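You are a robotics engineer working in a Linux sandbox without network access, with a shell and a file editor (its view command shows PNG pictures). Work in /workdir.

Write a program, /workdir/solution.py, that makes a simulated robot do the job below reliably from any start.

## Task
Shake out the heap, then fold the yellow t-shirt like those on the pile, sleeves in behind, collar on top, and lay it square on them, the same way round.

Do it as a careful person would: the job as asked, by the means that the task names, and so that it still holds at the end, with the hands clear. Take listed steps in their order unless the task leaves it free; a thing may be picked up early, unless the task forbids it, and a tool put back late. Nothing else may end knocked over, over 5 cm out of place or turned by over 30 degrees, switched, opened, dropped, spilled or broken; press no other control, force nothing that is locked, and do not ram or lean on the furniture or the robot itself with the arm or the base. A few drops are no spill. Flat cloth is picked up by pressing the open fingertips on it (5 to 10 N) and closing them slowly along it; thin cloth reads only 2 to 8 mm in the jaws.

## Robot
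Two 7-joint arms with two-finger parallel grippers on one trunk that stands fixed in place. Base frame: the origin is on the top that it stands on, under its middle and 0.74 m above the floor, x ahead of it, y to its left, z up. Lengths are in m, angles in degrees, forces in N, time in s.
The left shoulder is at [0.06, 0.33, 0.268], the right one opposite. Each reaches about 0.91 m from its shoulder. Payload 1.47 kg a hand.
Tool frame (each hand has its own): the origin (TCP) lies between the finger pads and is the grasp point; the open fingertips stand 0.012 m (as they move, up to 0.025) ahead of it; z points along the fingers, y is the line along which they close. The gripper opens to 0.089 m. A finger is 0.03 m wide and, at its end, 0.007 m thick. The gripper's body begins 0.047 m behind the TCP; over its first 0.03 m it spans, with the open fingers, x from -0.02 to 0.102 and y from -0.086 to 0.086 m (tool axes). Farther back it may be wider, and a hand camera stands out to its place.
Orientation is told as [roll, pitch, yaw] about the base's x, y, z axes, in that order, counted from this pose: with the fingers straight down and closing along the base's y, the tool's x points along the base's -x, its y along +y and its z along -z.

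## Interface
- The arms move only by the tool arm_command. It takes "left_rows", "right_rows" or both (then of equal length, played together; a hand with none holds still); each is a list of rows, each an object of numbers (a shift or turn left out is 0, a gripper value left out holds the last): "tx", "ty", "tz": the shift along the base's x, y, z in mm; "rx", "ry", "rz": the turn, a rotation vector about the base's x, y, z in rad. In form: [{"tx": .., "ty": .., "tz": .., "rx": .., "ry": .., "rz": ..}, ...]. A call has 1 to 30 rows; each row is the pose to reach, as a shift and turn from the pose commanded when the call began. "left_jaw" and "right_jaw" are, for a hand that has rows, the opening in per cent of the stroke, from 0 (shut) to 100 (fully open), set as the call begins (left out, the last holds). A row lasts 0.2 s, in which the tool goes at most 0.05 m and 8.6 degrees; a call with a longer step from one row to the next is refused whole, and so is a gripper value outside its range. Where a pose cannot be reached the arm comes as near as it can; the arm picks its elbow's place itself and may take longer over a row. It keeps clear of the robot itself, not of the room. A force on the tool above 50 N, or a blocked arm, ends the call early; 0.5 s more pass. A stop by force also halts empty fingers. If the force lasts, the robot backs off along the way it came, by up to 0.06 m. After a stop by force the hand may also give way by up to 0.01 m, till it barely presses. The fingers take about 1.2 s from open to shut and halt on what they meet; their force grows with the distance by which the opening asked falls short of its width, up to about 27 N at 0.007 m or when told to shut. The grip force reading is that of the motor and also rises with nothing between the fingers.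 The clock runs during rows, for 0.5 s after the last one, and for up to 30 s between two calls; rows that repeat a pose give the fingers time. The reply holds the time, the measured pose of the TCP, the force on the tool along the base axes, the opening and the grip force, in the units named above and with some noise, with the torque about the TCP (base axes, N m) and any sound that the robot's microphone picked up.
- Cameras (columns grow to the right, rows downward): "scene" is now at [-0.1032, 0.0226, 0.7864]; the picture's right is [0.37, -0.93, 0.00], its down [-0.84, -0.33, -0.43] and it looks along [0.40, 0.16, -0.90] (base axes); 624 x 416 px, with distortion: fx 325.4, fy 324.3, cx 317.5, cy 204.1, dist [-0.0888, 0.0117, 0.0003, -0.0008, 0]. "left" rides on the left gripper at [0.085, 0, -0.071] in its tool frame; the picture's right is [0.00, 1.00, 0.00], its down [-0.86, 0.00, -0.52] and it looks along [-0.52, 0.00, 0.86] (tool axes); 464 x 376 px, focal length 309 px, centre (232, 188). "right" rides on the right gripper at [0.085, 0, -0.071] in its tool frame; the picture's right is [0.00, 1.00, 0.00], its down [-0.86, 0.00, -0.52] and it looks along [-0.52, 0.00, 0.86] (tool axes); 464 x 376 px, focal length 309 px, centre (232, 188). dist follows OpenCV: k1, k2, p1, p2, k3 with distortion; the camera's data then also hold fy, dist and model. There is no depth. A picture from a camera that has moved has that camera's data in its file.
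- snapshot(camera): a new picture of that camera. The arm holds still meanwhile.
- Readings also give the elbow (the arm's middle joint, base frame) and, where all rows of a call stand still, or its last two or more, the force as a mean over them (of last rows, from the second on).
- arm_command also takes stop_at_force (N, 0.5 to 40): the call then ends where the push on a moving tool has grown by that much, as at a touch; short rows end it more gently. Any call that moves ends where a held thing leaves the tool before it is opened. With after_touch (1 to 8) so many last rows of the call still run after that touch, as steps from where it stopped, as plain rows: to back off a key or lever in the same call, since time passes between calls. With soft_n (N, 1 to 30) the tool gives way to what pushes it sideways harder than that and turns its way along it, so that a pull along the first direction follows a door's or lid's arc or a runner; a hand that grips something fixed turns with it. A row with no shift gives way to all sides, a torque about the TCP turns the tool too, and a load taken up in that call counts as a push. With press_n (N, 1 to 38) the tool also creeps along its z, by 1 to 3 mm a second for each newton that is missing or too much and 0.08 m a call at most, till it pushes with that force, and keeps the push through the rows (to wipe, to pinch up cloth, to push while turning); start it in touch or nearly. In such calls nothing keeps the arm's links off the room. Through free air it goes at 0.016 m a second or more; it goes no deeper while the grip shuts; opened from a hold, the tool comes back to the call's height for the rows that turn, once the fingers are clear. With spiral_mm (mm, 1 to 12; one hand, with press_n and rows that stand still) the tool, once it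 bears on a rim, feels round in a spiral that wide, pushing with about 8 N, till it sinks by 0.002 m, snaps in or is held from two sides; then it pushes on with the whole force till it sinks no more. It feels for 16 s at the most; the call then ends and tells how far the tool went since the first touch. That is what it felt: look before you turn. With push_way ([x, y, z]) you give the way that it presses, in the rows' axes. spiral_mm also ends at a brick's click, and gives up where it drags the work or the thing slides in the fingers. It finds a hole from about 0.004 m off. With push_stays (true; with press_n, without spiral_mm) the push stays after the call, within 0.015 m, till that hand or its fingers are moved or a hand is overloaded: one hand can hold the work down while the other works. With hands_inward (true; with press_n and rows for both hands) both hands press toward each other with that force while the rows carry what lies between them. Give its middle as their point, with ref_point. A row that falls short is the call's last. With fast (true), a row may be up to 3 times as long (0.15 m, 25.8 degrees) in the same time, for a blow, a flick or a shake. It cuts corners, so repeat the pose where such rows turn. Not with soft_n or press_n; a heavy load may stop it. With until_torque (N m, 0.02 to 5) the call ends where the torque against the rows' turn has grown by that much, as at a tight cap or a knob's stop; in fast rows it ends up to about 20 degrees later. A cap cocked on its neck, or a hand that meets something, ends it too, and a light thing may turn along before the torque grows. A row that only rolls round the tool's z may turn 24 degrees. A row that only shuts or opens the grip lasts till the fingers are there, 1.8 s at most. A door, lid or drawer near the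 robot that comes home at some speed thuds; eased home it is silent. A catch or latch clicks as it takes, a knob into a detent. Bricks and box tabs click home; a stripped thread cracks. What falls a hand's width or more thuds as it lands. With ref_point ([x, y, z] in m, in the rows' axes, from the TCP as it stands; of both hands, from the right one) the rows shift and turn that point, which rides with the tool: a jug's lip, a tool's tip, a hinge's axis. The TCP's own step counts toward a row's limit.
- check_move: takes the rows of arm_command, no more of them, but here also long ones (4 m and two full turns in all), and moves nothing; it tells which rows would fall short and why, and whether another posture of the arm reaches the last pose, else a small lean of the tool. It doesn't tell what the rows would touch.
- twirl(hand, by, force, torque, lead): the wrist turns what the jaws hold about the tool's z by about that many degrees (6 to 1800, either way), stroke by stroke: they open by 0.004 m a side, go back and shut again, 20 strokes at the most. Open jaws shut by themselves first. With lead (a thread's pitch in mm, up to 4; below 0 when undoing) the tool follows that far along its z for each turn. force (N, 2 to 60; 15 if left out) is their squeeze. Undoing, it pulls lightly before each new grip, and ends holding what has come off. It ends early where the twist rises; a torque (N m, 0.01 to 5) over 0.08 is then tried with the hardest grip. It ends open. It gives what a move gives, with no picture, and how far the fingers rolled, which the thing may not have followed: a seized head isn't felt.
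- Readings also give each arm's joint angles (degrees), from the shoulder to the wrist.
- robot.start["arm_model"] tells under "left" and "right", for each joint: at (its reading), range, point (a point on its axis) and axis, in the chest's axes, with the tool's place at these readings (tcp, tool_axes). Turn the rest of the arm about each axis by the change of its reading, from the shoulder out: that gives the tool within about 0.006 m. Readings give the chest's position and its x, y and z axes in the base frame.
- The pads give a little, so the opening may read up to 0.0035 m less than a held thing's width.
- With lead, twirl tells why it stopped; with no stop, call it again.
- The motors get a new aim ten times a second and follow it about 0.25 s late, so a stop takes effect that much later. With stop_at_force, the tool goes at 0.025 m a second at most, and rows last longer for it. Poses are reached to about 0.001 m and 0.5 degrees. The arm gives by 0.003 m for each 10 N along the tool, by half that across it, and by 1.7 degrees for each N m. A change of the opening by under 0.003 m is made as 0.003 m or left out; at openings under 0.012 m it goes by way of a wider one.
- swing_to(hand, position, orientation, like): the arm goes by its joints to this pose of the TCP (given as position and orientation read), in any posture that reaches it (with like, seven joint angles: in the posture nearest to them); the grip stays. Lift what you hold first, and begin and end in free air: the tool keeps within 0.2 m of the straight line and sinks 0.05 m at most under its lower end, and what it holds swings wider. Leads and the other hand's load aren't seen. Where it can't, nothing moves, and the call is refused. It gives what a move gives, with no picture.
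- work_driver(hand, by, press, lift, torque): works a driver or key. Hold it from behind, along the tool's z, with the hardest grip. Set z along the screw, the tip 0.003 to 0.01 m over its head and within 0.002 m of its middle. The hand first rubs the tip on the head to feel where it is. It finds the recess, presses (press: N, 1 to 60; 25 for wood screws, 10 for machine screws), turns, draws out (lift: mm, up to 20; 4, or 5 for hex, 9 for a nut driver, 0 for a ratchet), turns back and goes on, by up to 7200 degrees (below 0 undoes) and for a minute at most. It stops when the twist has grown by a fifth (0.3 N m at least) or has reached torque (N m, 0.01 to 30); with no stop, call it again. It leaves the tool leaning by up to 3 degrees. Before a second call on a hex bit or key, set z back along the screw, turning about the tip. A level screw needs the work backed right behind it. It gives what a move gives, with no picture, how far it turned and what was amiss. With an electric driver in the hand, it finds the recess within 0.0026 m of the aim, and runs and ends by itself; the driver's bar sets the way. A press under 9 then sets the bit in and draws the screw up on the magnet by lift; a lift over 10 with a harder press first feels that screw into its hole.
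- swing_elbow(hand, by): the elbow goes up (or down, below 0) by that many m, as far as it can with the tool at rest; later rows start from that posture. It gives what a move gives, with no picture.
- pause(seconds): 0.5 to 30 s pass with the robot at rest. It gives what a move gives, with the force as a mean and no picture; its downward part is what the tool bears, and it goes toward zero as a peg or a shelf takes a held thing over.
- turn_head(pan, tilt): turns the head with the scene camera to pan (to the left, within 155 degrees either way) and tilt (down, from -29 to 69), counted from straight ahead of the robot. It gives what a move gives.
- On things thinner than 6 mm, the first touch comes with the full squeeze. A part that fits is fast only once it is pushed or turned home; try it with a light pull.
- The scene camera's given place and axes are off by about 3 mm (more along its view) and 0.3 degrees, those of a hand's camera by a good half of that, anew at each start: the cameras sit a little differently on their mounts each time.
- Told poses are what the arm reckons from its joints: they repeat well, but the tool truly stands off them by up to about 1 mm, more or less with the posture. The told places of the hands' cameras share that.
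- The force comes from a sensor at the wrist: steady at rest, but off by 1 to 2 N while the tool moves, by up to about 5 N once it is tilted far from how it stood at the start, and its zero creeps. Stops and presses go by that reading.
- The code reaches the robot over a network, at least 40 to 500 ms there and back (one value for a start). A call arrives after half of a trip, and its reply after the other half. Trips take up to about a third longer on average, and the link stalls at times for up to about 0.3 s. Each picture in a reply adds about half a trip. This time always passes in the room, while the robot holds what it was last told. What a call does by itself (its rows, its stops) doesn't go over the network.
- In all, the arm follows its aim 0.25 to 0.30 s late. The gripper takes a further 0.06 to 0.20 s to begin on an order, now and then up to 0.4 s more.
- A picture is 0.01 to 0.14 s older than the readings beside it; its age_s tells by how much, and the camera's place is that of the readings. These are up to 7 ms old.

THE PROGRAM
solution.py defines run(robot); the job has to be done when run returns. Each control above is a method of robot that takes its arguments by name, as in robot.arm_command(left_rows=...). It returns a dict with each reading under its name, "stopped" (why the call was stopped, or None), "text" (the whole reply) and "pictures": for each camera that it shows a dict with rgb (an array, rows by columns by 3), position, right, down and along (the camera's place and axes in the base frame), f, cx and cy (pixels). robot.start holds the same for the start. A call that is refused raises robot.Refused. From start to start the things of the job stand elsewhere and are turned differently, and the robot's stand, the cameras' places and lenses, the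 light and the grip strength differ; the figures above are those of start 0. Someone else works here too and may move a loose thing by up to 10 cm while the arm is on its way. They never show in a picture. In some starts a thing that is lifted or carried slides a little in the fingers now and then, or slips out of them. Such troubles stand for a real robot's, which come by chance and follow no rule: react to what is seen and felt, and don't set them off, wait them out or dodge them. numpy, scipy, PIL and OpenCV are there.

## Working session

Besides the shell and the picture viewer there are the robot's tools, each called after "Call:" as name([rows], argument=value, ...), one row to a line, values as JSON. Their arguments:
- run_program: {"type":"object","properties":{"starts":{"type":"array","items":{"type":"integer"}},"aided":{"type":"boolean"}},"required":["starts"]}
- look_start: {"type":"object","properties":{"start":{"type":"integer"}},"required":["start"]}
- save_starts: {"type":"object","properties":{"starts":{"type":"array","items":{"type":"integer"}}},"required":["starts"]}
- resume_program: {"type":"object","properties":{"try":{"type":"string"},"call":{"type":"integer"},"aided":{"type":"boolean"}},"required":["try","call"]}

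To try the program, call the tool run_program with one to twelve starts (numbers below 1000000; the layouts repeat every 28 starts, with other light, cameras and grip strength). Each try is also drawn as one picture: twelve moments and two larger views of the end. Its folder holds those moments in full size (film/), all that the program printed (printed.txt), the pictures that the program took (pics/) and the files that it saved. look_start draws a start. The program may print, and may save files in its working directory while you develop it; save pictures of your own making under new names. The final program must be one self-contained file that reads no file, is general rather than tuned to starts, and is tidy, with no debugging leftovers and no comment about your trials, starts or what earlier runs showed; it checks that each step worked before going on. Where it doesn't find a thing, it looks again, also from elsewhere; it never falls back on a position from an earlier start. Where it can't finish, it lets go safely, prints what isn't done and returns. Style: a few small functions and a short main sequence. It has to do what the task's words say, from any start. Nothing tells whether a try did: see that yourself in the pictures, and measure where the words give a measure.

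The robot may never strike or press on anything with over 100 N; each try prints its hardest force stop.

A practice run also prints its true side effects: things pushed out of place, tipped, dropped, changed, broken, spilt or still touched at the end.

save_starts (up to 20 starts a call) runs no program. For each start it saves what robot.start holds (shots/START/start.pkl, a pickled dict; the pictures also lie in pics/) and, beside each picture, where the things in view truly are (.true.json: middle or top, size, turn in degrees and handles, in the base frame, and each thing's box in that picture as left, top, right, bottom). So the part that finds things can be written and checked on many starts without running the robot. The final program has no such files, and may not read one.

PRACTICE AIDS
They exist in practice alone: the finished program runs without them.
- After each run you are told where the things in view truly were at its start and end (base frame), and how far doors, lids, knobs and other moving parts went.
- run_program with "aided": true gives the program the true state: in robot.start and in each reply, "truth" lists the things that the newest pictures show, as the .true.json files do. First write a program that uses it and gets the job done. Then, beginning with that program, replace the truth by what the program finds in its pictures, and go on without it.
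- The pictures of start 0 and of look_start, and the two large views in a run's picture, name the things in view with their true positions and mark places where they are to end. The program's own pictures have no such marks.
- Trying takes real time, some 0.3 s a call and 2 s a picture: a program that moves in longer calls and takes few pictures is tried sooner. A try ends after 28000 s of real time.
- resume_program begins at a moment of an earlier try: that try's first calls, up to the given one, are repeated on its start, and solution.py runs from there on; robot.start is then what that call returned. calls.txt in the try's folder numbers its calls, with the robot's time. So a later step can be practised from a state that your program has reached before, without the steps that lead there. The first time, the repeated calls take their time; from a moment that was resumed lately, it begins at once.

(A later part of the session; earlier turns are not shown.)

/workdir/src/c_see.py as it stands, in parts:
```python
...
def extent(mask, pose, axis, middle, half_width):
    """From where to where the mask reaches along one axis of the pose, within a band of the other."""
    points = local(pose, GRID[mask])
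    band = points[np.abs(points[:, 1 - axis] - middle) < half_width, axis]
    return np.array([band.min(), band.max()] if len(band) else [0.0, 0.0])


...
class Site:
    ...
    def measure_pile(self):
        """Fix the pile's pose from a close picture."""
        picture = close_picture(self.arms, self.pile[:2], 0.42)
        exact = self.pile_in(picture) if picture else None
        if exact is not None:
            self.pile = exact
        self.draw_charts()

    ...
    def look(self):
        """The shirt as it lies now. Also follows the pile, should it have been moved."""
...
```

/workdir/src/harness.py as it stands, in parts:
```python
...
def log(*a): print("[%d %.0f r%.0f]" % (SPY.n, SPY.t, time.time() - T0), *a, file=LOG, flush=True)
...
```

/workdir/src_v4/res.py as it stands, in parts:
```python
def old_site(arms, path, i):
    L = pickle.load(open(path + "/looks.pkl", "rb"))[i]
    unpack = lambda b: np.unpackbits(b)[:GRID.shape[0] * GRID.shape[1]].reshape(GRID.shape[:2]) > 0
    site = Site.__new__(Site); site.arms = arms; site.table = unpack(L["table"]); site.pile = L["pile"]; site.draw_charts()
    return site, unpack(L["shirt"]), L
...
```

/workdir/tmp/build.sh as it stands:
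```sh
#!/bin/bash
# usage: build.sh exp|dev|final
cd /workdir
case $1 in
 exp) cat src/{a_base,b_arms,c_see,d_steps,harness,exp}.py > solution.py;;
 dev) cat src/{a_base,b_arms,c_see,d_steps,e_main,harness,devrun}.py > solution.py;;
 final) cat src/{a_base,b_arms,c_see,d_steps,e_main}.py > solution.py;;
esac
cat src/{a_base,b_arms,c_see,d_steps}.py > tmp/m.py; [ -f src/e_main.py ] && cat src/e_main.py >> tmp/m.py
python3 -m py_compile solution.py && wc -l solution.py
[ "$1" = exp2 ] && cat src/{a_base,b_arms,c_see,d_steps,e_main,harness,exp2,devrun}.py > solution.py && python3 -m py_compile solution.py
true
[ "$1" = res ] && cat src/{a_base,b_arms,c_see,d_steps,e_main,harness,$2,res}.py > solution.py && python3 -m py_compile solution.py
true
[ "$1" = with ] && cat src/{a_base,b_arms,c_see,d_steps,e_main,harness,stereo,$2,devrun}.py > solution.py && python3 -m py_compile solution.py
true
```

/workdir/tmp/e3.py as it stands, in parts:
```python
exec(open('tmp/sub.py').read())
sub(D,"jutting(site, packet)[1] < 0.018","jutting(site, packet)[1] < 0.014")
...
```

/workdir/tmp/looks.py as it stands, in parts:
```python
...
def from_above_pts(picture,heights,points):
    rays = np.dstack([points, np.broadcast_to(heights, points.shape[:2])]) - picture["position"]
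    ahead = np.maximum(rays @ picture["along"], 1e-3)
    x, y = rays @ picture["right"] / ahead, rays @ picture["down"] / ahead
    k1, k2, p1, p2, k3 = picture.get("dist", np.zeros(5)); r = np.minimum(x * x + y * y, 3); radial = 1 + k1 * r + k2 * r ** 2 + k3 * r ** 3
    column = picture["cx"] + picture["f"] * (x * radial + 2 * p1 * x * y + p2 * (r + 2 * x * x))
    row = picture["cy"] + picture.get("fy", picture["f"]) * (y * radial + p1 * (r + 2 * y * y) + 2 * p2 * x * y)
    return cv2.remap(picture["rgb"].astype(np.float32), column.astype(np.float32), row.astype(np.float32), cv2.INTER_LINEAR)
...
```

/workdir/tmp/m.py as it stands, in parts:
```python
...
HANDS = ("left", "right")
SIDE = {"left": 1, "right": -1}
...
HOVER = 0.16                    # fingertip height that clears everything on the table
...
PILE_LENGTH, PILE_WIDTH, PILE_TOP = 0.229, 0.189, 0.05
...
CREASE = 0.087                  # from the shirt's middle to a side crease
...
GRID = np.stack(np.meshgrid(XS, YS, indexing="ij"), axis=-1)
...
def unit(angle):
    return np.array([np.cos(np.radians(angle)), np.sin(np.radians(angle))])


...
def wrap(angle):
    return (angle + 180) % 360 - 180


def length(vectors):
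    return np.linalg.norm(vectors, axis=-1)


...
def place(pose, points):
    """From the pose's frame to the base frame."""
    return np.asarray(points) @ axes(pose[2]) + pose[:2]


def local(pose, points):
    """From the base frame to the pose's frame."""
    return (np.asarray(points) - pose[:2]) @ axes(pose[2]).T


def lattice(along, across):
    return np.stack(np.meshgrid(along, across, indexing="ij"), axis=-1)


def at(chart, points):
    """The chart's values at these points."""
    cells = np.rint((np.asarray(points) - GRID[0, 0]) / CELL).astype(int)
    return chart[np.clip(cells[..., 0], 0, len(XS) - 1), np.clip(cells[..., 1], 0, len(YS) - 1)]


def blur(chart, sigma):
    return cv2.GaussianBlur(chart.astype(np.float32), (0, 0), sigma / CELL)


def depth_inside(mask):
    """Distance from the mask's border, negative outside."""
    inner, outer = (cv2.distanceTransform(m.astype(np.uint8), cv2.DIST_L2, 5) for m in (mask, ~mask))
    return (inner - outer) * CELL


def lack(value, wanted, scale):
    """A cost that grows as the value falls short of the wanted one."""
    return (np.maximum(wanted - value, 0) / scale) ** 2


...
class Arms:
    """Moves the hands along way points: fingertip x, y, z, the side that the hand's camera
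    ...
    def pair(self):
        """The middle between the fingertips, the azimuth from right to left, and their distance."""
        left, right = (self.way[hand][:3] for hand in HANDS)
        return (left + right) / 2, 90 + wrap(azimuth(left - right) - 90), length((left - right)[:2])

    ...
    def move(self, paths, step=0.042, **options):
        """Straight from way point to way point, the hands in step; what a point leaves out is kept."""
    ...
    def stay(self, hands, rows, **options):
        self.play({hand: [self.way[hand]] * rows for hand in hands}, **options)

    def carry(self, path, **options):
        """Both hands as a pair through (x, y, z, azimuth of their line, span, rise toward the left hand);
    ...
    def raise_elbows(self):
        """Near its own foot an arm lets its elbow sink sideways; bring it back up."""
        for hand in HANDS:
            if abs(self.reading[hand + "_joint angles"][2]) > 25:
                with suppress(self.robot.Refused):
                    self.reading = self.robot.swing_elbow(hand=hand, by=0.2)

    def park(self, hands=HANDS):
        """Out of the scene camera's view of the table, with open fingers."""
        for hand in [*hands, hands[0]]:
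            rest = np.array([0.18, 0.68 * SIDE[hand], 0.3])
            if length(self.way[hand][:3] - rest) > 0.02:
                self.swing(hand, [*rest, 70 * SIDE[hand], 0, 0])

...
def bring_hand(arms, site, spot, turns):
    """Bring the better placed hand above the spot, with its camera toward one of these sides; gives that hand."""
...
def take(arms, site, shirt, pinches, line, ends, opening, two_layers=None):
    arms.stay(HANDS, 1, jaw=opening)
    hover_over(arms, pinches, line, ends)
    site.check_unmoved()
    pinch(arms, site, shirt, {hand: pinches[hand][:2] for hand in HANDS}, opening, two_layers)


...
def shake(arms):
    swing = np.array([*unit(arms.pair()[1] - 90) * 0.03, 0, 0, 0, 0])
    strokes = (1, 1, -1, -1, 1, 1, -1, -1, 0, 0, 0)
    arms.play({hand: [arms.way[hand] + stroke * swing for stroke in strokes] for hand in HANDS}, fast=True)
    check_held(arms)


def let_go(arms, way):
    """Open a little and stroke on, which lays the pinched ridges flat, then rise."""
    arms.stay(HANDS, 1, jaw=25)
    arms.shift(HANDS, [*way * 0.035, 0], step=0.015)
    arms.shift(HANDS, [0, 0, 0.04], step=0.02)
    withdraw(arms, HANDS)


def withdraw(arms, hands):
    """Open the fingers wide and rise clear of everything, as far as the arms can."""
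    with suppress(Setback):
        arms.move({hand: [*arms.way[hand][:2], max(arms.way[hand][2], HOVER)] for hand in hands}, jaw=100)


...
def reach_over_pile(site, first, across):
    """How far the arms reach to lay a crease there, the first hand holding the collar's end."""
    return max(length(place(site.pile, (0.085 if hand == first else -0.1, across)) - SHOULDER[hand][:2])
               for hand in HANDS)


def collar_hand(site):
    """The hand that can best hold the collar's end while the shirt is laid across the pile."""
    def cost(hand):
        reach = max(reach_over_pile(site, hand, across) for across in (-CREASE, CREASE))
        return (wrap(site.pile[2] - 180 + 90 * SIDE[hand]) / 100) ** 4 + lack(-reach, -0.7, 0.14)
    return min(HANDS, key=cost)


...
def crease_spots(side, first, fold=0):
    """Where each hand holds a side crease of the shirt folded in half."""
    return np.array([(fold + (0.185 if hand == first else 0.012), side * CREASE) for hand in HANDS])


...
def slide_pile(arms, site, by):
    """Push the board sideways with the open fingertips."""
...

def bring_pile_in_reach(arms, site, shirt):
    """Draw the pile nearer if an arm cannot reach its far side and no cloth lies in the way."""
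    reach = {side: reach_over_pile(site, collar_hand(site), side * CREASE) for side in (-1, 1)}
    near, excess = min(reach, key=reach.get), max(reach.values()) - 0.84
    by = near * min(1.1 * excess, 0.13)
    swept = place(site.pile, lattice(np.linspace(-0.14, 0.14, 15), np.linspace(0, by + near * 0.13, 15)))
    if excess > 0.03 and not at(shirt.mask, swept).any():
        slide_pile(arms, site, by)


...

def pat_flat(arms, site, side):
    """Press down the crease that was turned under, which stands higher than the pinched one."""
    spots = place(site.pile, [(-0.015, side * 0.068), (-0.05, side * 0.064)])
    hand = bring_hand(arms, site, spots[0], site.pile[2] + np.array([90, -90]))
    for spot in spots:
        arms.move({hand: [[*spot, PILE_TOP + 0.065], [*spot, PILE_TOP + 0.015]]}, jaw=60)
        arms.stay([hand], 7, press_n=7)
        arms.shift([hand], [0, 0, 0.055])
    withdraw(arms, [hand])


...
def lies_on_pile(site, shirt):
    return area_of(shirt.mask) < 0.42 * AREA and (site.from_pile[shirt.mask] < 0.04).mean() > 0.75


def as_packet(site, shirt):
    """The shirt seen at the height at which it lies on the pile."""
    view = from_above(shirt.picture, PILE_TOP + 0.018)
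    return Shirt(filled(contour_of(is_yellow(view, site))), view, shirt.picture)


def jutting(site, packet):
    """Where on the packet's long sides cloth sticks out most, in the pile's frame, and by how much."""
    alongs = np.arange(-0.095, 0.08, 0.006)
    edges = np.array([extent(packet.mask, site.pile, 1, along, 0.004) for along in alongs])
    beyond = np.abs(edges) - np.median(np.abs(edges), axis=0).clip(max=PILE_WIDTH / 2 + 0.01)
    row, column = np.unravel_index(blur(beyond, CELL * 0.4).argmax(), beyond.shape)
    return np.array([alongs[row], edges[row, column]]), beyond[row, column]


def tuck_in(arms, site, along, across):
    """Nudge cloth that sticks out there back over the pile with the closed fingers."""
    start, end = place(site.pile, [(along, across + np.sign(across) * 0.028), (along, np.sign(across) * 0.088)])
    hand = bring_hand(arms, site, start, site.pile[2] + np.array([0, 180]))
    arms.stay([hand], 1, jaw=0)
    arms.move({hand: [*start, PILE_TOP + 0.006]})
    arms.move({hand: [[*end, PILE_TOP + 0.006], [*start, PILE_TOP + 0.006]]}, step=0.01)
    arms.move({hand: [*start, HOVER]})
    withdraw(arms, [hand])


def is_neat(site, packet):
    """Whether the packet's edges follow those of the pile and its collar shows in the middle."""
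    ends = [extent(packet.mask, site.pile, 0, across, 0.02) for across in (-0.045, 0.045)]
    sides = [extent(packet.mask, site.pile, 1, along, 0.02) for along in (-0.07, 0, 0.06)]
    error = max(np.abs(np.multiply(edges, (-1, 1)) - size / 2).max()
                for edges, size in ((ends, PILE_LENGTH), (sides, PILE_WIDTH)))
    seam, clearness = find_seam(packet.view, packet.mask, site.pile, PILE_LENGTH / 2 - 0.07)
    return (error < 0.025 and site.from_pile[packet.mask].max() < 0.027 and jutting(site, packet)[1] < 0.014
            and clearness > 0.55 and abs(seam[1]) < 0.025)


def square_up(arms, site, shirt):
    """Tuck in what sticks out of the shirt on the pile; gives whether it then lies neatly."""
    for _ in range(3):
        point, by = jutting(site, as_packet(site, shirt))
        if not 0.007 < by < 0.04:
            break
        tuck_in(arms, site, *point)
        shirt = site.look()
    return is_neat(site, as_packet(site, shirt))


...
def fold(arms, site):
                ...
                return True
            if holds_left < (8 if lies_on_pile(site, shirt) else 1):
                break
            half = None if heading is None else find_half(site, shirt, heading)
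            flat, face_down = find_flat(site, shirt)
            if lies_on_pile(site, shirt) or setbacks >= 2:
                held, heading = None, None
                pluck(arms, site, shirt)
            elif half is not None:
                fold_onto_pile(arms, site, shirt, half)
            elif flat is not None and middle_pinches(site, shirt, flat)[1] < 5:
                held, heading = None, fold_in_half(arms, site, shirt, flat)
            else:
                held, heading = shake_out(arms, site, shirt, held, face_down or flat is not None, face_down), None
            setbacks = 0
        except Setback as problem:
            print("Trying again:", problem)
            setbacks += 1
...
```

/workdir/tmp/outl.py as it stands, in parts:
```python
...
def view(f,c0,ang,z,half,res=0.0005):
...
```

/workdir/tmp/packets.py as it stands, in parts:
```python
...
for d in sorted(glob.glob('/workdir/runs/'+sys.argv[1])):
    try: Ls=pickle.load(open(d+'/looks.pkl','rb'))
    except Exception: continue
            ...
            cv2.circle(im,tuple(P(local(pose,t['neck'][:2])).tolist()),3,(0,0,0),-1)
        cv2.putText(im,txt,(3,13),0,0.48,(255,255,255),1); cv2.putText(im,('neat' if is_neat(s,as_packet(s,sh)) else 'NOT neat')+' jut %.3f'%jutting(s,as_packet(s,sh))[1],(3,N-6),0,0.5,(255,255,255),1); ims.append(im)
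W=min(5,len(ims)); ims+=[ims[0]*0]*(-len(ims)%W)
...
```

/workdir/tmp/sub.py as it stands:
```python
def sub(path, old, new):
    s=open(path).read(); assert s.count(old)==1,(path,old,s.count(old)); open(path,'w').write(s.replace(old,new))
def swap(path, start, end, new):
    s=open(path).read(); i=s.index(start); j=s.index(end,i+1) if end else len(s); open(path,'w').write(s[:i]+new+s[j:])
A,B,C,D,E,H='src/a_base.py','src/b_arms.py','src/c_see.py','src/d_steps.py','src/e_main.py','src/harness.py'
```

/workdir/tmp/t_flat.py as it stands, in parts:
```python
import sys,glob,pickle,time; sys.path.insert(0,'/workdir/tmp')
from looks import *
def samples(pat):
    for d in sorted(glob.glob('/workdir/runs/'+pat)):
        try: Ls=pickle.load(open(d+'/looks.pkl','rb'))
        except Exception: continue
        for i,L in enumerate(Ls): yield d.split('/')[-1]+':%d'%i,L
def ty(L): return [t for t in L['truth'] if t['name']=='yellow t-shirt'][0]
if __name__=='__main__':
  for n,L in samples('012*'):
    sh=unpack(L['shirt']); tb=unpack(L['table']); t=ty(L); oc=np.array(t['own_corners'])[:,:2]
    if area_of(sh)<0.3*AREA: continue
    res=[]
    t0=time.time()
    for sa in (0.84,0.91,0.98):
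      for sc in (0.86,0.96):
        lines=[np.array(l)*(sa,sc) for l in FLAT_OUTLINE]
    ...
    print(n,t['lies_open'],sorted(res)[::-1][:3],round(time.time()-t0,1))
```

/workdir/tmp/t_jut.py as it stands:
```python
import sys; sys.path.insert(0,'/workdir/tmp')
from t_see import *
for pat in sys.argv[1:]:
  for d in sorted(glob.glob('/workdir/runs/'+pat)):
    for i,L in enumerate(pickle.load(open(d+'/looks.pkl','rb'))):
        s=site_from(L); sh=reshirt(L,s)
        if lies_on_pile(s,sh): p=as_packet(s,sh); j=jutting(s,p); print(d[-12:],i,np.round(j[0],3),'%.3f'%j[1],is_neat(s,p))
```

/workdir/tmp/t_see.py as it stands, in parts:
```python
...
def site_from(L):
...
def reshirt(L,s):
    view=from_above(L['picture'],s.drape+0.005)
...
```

View /workdir/tmp/p.png

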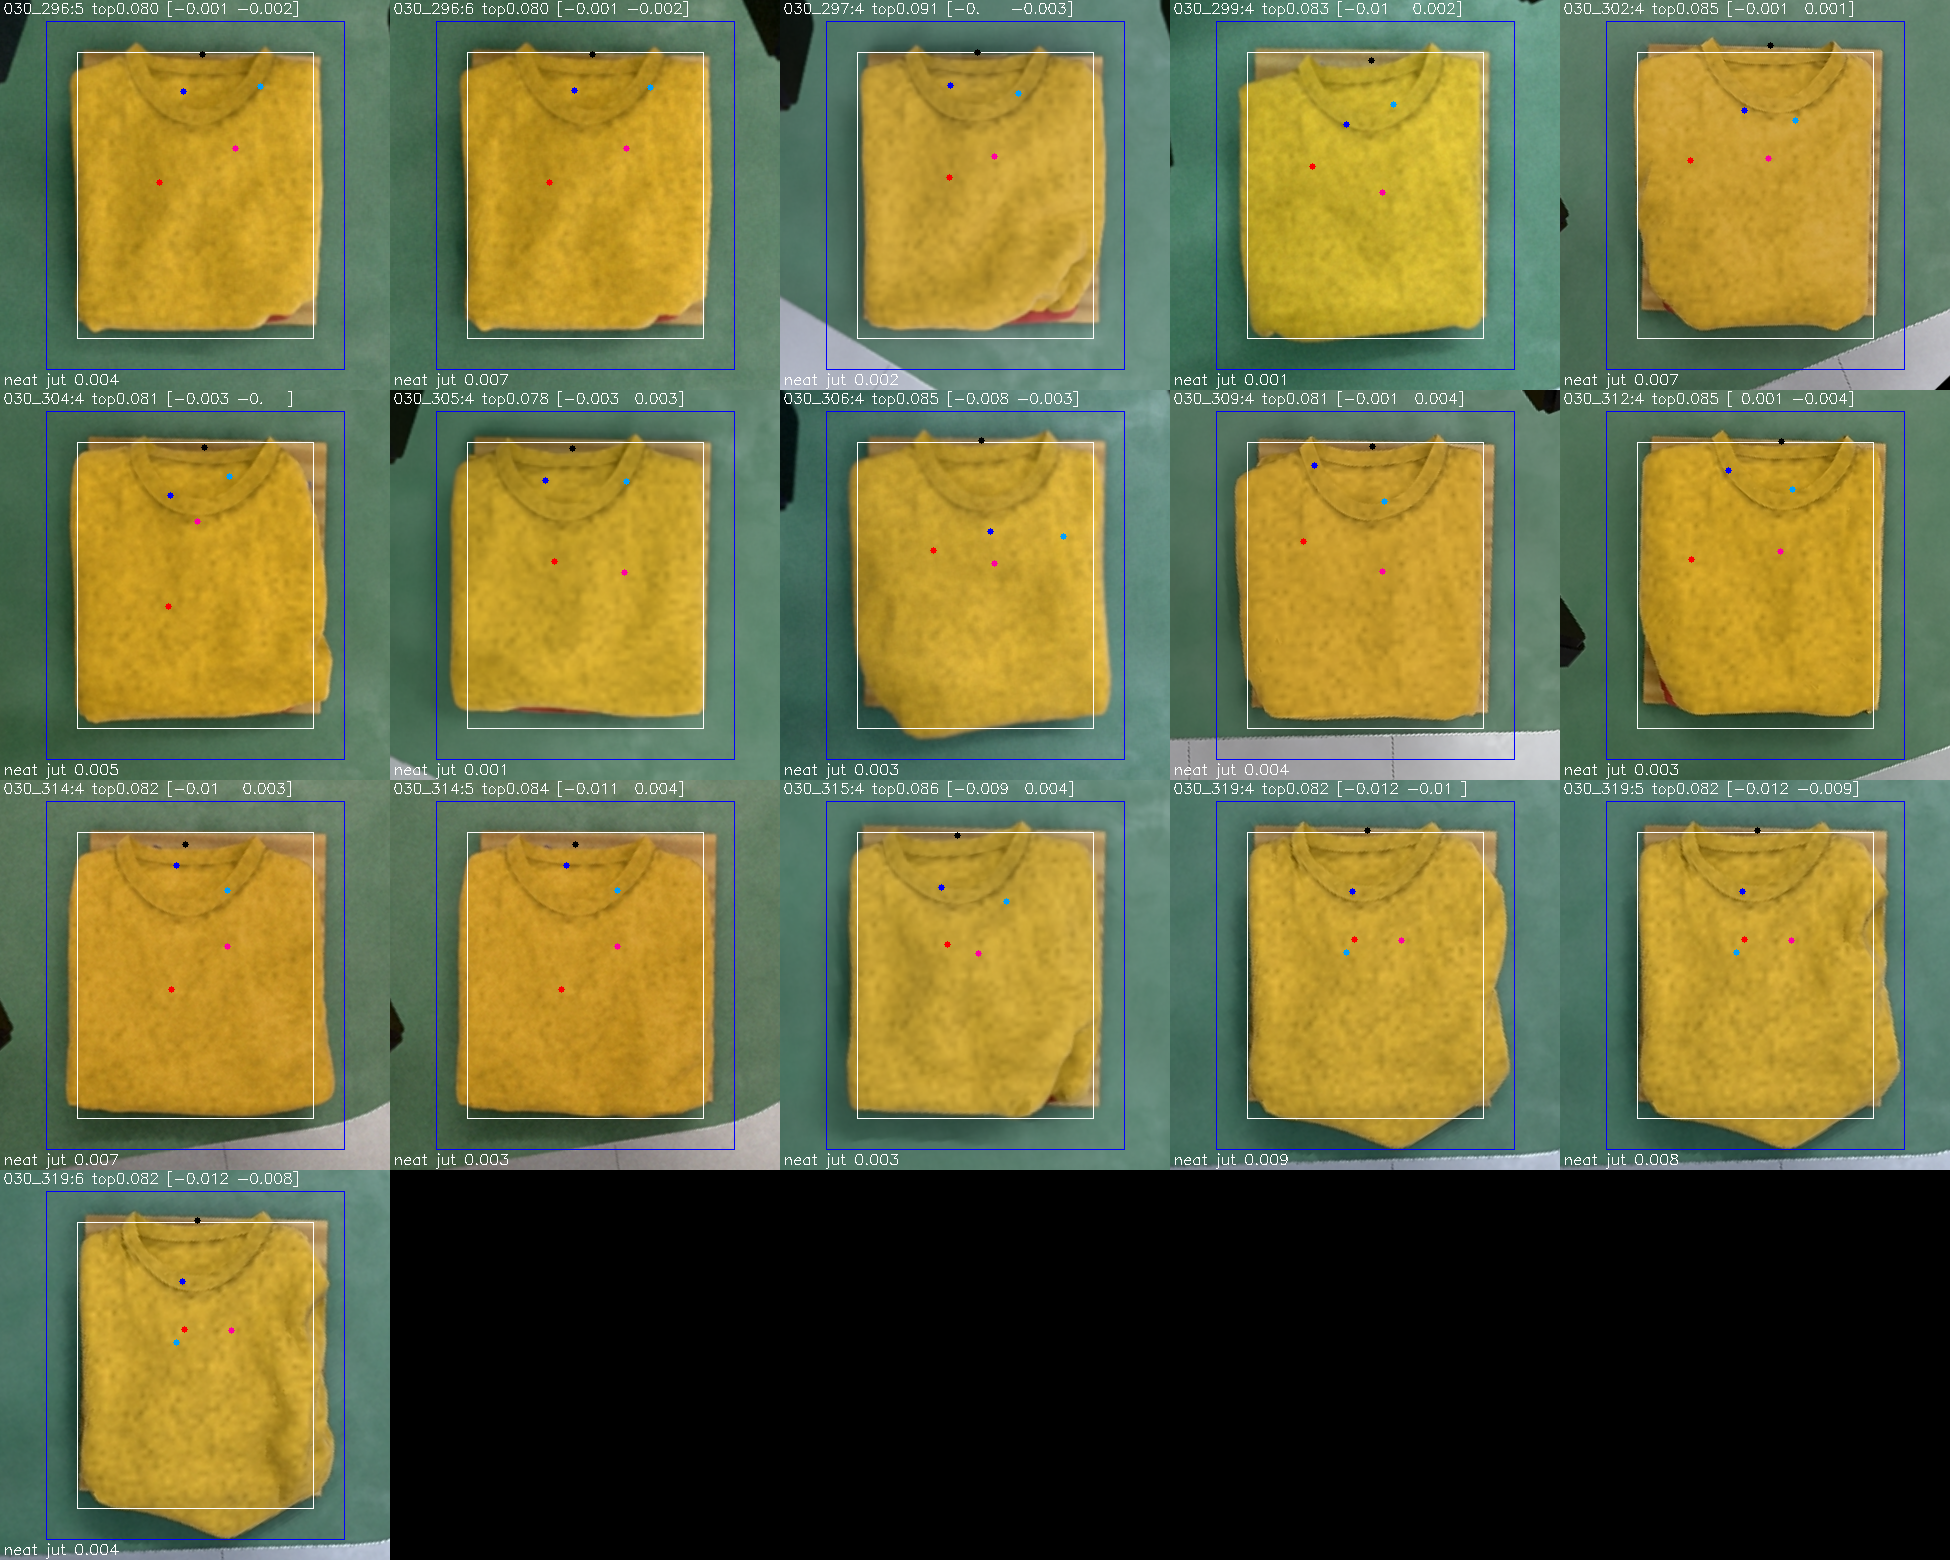

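View /workdir/tmp/a.png

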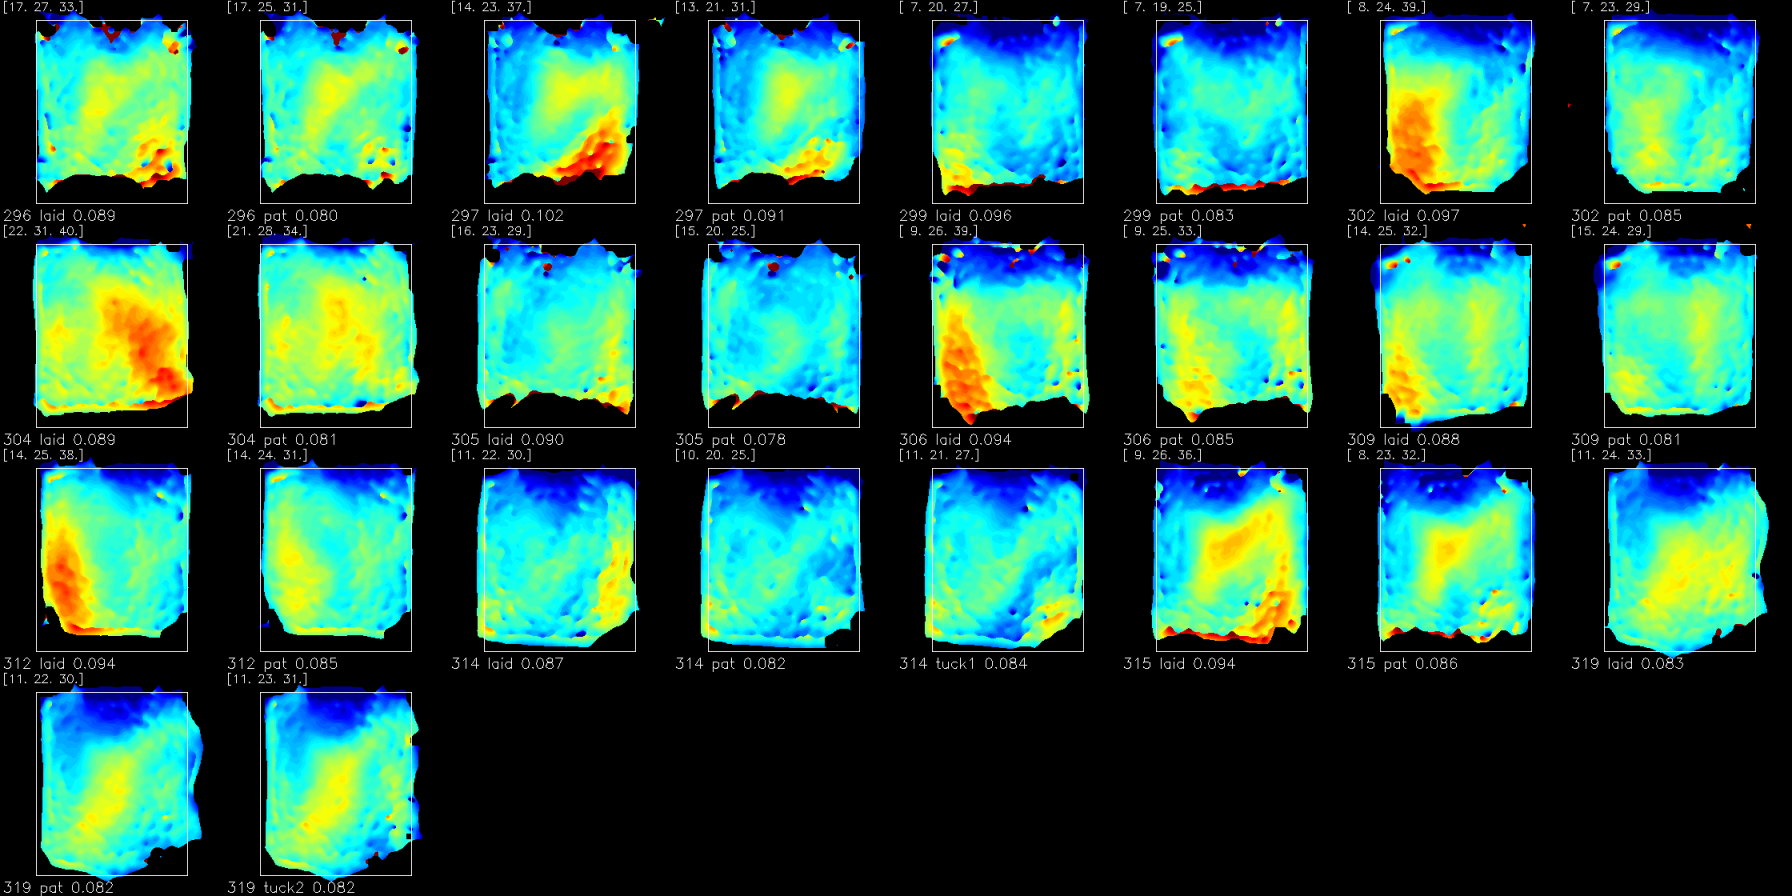

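```bash
cd /workdir && python3 tmp/looks.py runs/030_start319 runs/030_start297 runs/030_start315 runs/030_start305; grep -h "closed\|before let_go" runs/030_start319/log.txt | tail -3 | cut -c1-260
```

```text
[102 213 r1055] before let_go l [0.426, 0.177, 0.068, -45.495, 0.961, -0.995] gap=0.0051 F=[0.4, -0.1, 0.1] q=[48, -2, -25, 144, 0, 36, -23] | r [0.547, 0.051, 0.068, -45.294, -0.961, 0.995] gap=0.0037 F=[0.2, 0.2, 0.7] q=[5, 46, 44, 87, -33, 61, 102] |
[142 268 r1221] closed {'left': (0.0, np.float64(0.16))}
[153 287 r1262] closed {'left': (0.0, np.float64(0.159))}
```

View /workdir/tmp/a.png

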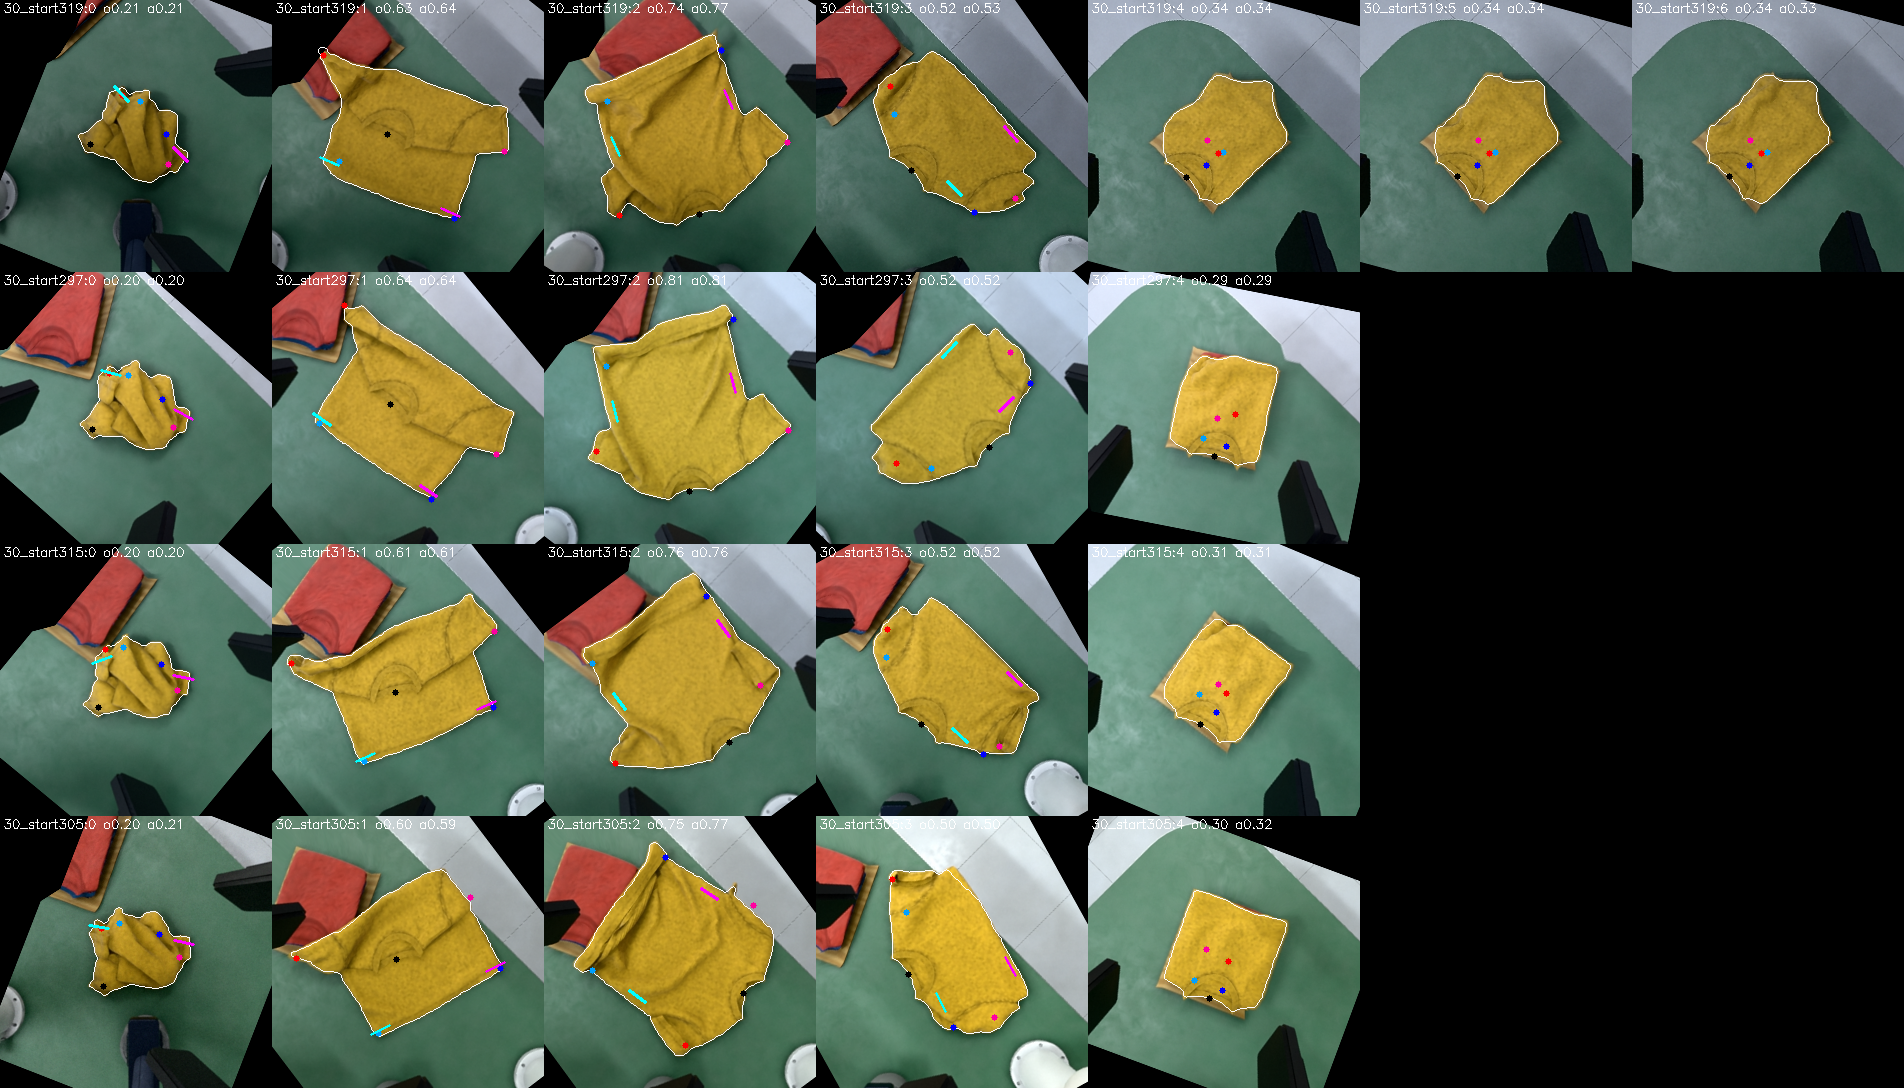

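```bash
cd /workdir && cat > tmp/e4.py <<'EOF'
exec(open('tmp/sub.py').read())
swap(D,"def bring_pile_in_reach(","def pat_flat(",'''def pile_slide(site, shirt):
    """How far the pile has to be drawn sideways for the arms to reach its far side; 0 if cloth lies in the way."""
    reach = {side: reach_over_pile(site, collar_hand(site), side * CREASE) for side in (-1, 1)}
    near, excess = min(reach, key=reach.get), max(reach.values()) - 0.84
    by = near * min(1.1 * excess, 0.13)
    swept = place(site.pile, lattice(np.linspace(-0.14, 0.14, 15), np.linspace(0, by + near * 0.13, 15)))
    return by if excess > 0.03 and not at(shirt.mask, swept).any() else 0


def lay_on_pile(arms, site, shirt, pose, spots, offset, opening):
    """Lift the shirt by a side crease, turn its other side under on the pile and lay the rest over it.
    The spots are in the frame of the pose, which points to the collar; their middle is to end at the offset."""
    first, side = collar_hand(site), np.sign(spots[0, 1])
    line = 90 + wrap(site.pile[2] + 90 * SIDE[first] - 180)

    def over(across, height, twist=0):
        return [*place(site.pile, (offset, side * across)), PILE_TOP + height, line - side * twist]

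    path = [over(0.06, 0.35, 4), over(-0.097, 0.18, 4), over(0.048, 0.028), over(0.068, 0.018)]
    pinches = {hand: np.array([*place(pose, spot), pose[2] + 90]) for hand, spot in zip(HANDS, spots)}
    take(arms, site, shirt, pinches, line, [np.array(point[:2]) for point in path], opening, first)
    middle, start_line, _ = arms.pair()
    inward = -side * unit(pose[2] + 90)
    arms.carry([[*middle[:2] + inward * 0.06, middle[2] + 0.2, start_line], [*middle[:2] + inward * 0.08, 0.41]],
               step=0.03)
    arms.raise_elbows()
    arms.carry(path[:1])
    shake(arms)
    arms.stay(HANDS, 8)
    arms.carry(path[1:], step=0.02)
    let_go(arms, side * unit(site.pile[2] + 90))
    arms.park()
    pat_flat(arms, site, -side)


def fold_onto_pile(arms, site, shirt, half):
    """Take the half by the side crease that suits the arms best and lay it on the pile; gives that side."""
    site.measure_pile()
    first = collar_hand(site)
    side = min((-1, 1), key=lambda side: lack(-reach_over_pile(site, first, side * CREASE), -0.62, 0.1) + sum(
        at(site.pinch_cost[hand], spot) for hand, spot in zip(HANDS, place(half, crease_spots(side, first)))))
    spots = crease_spots(side, first, extent(shirt.mask, half, 0, side * CREASE, 0.02)[0])
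    offset = spots[:, 0].mean() - extent(shirt.mask, half, 0, 0, CREASE)[1] / 2 + 0.013
    lay_on_pile(arms, site, shirt, half, spots, offset, 50)
    return side


def lay_again(arms, site, packet, side):
    """Take the packet up from the pile by the crease that was held before, and lay it anew."""
    fold = extent(packet.mask, site.pile, 0, side * 0.06, 0.012)[0]
    spots = crease_spots(side, collar_hand(site), fold + 0.004) * (1, 0.9)
    lay_on_pile(arms, site, packet, site.pile, spots, 0, 38)


''')
swap(D,"def jutting(","def is_neat(",'''def jutting(site, packet):
    """Where cloth sticks out most from the packet's sides or bottom: a pose on the pile's edge that points
    outward, and by how much."""
    found = []
    for turn, half, offsets in ((90, PILE_WIDTH / 2, np.arange(-0.08, 0.096, 0.006)),
                                (180, PILE_LENGTH / 2, np.arange(-0.084, 0.085, 0.006)),
                                (270, PILE_WIDTH / 2, np.arange(-0.095, 0.08, 0.006))):
        pose = site.pile + [0, 0, turn]
        edge = np.array([extent(packet.mask, pose, 0, offset, 0.004)[1] for offset in offsets])
        beyond = edge - np.clip(np.percentile(edge, 40), half - 0.006, half + 0.008)
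        offset = offsets[beyond > beyond.max() - 0.002]
        found.append((beyond.max(), np.array([*place(pose, (half, offset[len(offset) // 2])), pose[2]])))
    return max(found, key=lambda jut: jut[0])


def tuck_in(arms, site, pose, by):
    """Scoop cloth that sticks out there back over the pile's edge with the closed fingers."""
    start, edge, brink, end = place(pose, [(by + 0.035, 0), (0.016, 0), (0.006, 0), (-0.007, 0)])
    hand = bring_hand(arms, site, start, pose[2] + np.array([90, -90]))
    arms.stay([hand], 1, jaw=0)
    arms.move({hand: [*start, PILE_TOP - 0.006]})
    arms.move({hand: [[*edge, PILE_TOP - 0.004], *([*spot, PILE_TOP + 0.005] for spot in (brink, end, start))]},
              step=0.01)
    arms.move({hand: [*start, HOVER]})
    withdraw(arms, [hand])


''')
sub(D,"jutting(site, packet)[1] < 0.014","jutting(site, packet)[0] < 0.014")
sub(D,"""        point, by = jutting(site, as_packet(site, shirt))""","""        by, pose = jutting(site, as_packet(site, shirt))""")
sub(D,"tuck_in(arms, site, *point)","tuck_in(arms, site, pose, by)")
sub(E,"""            elif half is not None:
""","""            elif half is not None and pile_slide(site, shirt):
                slide_pile(arms, site, pile_slide(site, shirt))
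            elif half is not None:
""")
EOF
python3 tmp/e4.py
sed -i 's/jutting(s,as_packet(s,sh))\[1\]/jutting(s,as_packet(s,sh))[0]/' tmp/packets.py
sed -i "s/np.round(j\[0\],3),'%.3f'%j\[1\]/np.round(local(s.pile,j[1][:2]),3),'%.3f'%j[0]/" tmp/t_jut.py
cat > src/exp3.py <<'EOF'
def main(robot):
    arms = Arms(robot)
    site, mask, L = old_site(arms, "/workdir/runs/030_start%d" % START, 4)
    side = 1
    shirt = site.look()
    for k in range(3):
        lay_again(arms, site, as_packet(site, shirt), side)
        shirt = site.look()
EOF
bash tmp/build.sh res exp3; python3 tmp/t_jut.py '026_*' '030_*'; grep "LOOK 4" runs/030_start319/log.txt runs/030_start297/log.txt | cut -c1-80
```

```text
1122 solution.py
026_start280 4 [-0.114 -0.066] 0.005 True
026_start282 4 [-0.053 -0.094] 0.004 True
026_start284 4 [-0.059 -0.095] 0.004 True
026_start286 4 [-0.071 -0.094] 0.018 False
026_start287 4 [ 0.031 -0.094] 0.003 True
026_start288 4 [0.014 0.094] 0.004 True
026_start290 4 [ 0.013 -0.094] 0.007 True
026_start291 4 [-0.071 -0.094] 0.013 True
026_start293 4 [ 0.055 -0.095] 0.006 True
026_start294 4 [ 0.031 -0.095] 0.004 True
026_start295 4 [-0.114 -0.078] 0.007 True
030_start296 5 [0.056 0.094] 0.004 True
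030_start296 6 [0.068 0.094] 0.008 True
030_start297 4 [ 0.025 -0.094] 0.003 True
030_start299 4 [-0.115  0.036] 0.002 True
030_start302 4 [ 0.073 -0.094] 0.009 True
030_start304 4 [-0.059 -0.094] 0.005 True
030_start305 4 [-0.01   0.095] 0.002 True
030_start306 4 [-0.115  0.036] 0.007 True
030_start309 4 [0.044 0.095] 0.004 True
030_start312 4 [ 0.067 -0.094] 0.003 True
030_start314 4 [-0.077 -0.094] 0.008 True
030_start314 5 [-0.076  0.094] 0.003 True
030_start315 4 [-0.076  0.095] 0.003 True
030_start319 4 [-0.114 -0.03 ] 0.020 False
030_start319 5 [-0.114 -0.03 ] 0.020 False
030_start319 6 [-0.115 -0.024] 0.020 False
runs/030_start319/log.txt:[140 262 r1215] LOOK 4 area 0.34 pile [0.529, 0.167, 1
runs/030_start297/log.txt:[139 309 r1487] LOOK 4 area 0.29 pile [0.62, 0.202, 16
```

Call:
resume_program(try="030_start319", call=140, aided=true)

```text
start 319: the program ran to its end; ended at 471 s after 103 calls; force stops 0; side effects: none; picture: runs/031_start319/film.png
truly, at the start (base frame, m): yellow t-shirt middle [0.187, 0.007, 0.028], its own corners (two of the hem, then the upper outer ends) [[0.193, -0.058, 0.002], [0.264, -0.001, 0.002], [0.279, 0.038, 0.001], [0.126, -0.064, 0.001]], the middle of its top edge [0.17, 0.108, 0.002], 21% lying open; folded red t-shirt middle [0.528, 0.171, 0.039], turned 43.0 degrees; folded blue t-shirt middle [0.528, 0.186, 0.018], turned 41.0 degrees; bamboo board middle [0.526, 0.179, 0.004], turned 42.0 degrees
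truly, at the end (base frame, m): yellow t-shirt middle [0.537, 0.181, 0.059], its own corners (two of the hem, then the upper outer ends) [[0.467, 0.213, 0.063], [0.517, 0.204, 0.058], [0.51, 0.204, 0.051], [0.531, 0.248, 0.067]], the middle of its top edge [0.443, 0.258, 0.034], 33% lying open
```

```bash
cd /workdir && grep "closed\|LOOK\|SETB" runs/031_start319/log.txt | cut -c1-220; python3 tmp/packets.py '031_*'
```

```text
[4 269 r645] LOOK 0 area 0.32 pile [0.529, 0.167, 134.0] {'top_z': 0.085, 'lies_open': 0.31} [('red', [0.528, 0.171], 133), ('blue', [0.528, 0.186], 131), ('bamb', [0.526, 0.179], 132)]
[13 289 r714] closed {'left': (0.0061, np.float64(0.056)), 'right': (0.0065, np.float64(0.058))}
[37 336 r888] LOOK 1 area 0.32 pile [0.529, 0.167, 134.0] {'top_z': 0.079, 'lies_open': 0.32} [('red', [0.528, 0.171], 133), ('blue', [0.528, 0.186], 131), ('bamb', [0.526, 0.178], 132)]
[46 359 r979] closed {'left': (0.0068, np.float64(0.055)), 'right': (0.0054, np.float64(0.058))}
[70 407 r1154] LOOK 2 area 0.33 pile [0.529, 0.167, 134.0] {'top_z': 0.078, 'lies_open': 0.33} [('red', [0.527, 0.17], 133), ('blue', [0.527, 0.185], 131), ('bamb', [0.525, 0.178], 132)]
[79 425 r1212] closed {'left': (0.0061, np.float64(0.055)), 'right': (0.0051, np.float64(0.056))}
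[103 471 r1413] LOOK 3 area 0.33 pile [0.529, 0.167, 134.0] {'top_z': 0.078, 'lies_open': 0.33} [('red', [0.526, 0.169], 133), ('blue', [0.527, 0.184], 131), ('bamb', [0.525, 0.177], 132)]
```

View /workdir/tmp/a.png

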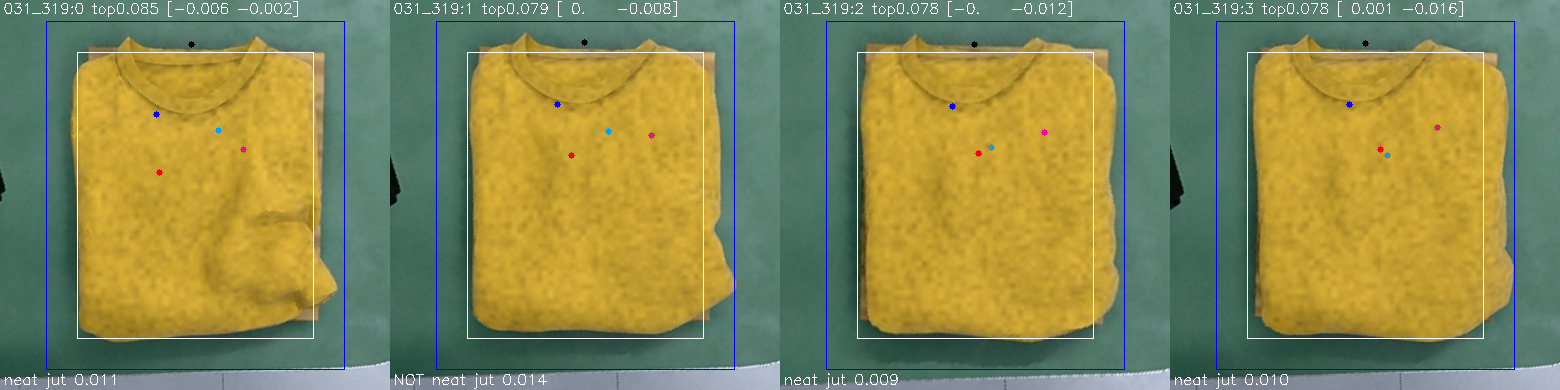

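```bash
cd /workdir && cat > tmp/t_q.py <<'EOF'
import sys; sys.path.insert(0,'/workdir/tmp')
from t_see import *
def feats(s,p):
    q=local(s.pile,GRID)
    b=np.log(p.view[...,:2].sum(-1)+10); inner=(depth_inside(p.mask)>0.007)&(q[...,0]<0.03)
    w=blur(p.mask&(depth_inside(p.mask)>0.004),0.006)+1e-6; base=blur(b*(depth_inside(p.mask)>0.004),0.006)/w
    d=np.abs(blur(b,0.0015)-base)[inner]
    pts=local(s.pile,GRID[p.mask])
    sides=np.percentile([extent(p.mask,s.pile,1,a,0.005) for a in np.arange(-0.07,0.07,0.01)],50,axis=0); bottom=np.median([extent(p.mask,s.pile,0,a,0.005)[0] for a in np.arange(-0.05,0.051,0.01)])
    cut=max(length(pts-(bottom,e)).min() for e in sides)
    return cut,np.percentile(d,99.3),sides,bottom
R=[]
for pat in sys.argv[1:]:
  for d in sorted(glob.glob('/workdir/runs/'+pat)):
    try: Ls=pickle.load(open(d+'/looks.pkl','rb'))
    except Exception: continue
    for i,L in enumerate(Ls):
        s=site_from(L); sh=reshirt(L,s)
        if lies_on_pile(s,sh):
            p=as_packet(s,sh); f=feats(s,p); px=0.0016; N=170; a=(np.arange(N)-N/2)*px
            v=from_above_pts(L['picture'],0.07,place(s.pile,np.stack(np.meshgrid(-a,-a,indexing='ij'),-1))); v=v*200/np.percentile(v[60:110,60:110,0],60)
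            im=np.ascontiguousarray(v.clip(0,255).astype(np.uint8)[...,::-1])
            cv2.putText(im,'%s:%d c%.0f w%.0f j%.0f'%(d[-3:],i,f[0]*1000,f[1]*1000,jutting(s,p)[0]*1000),(2,10),0,0.4,(255,255,255),1); R.append((max(f[0]/0.02,f[1]/0.05),im))
R.sort(key=lambda r:r[0]); ims=[r[1] for r in R]; W=11; ims+=[ims[0]*0]*(-len(ims)%W)
cv2.imwrite('/workdir/tmp/a.png',np.vstack([np.hstack(ims[i:i+W]) for i in range(0,len(ims),W)]))
EOF
python3 tmp/t_q.py '02[3456]_*' '03[01]_*'
```

```text
(no output)
```

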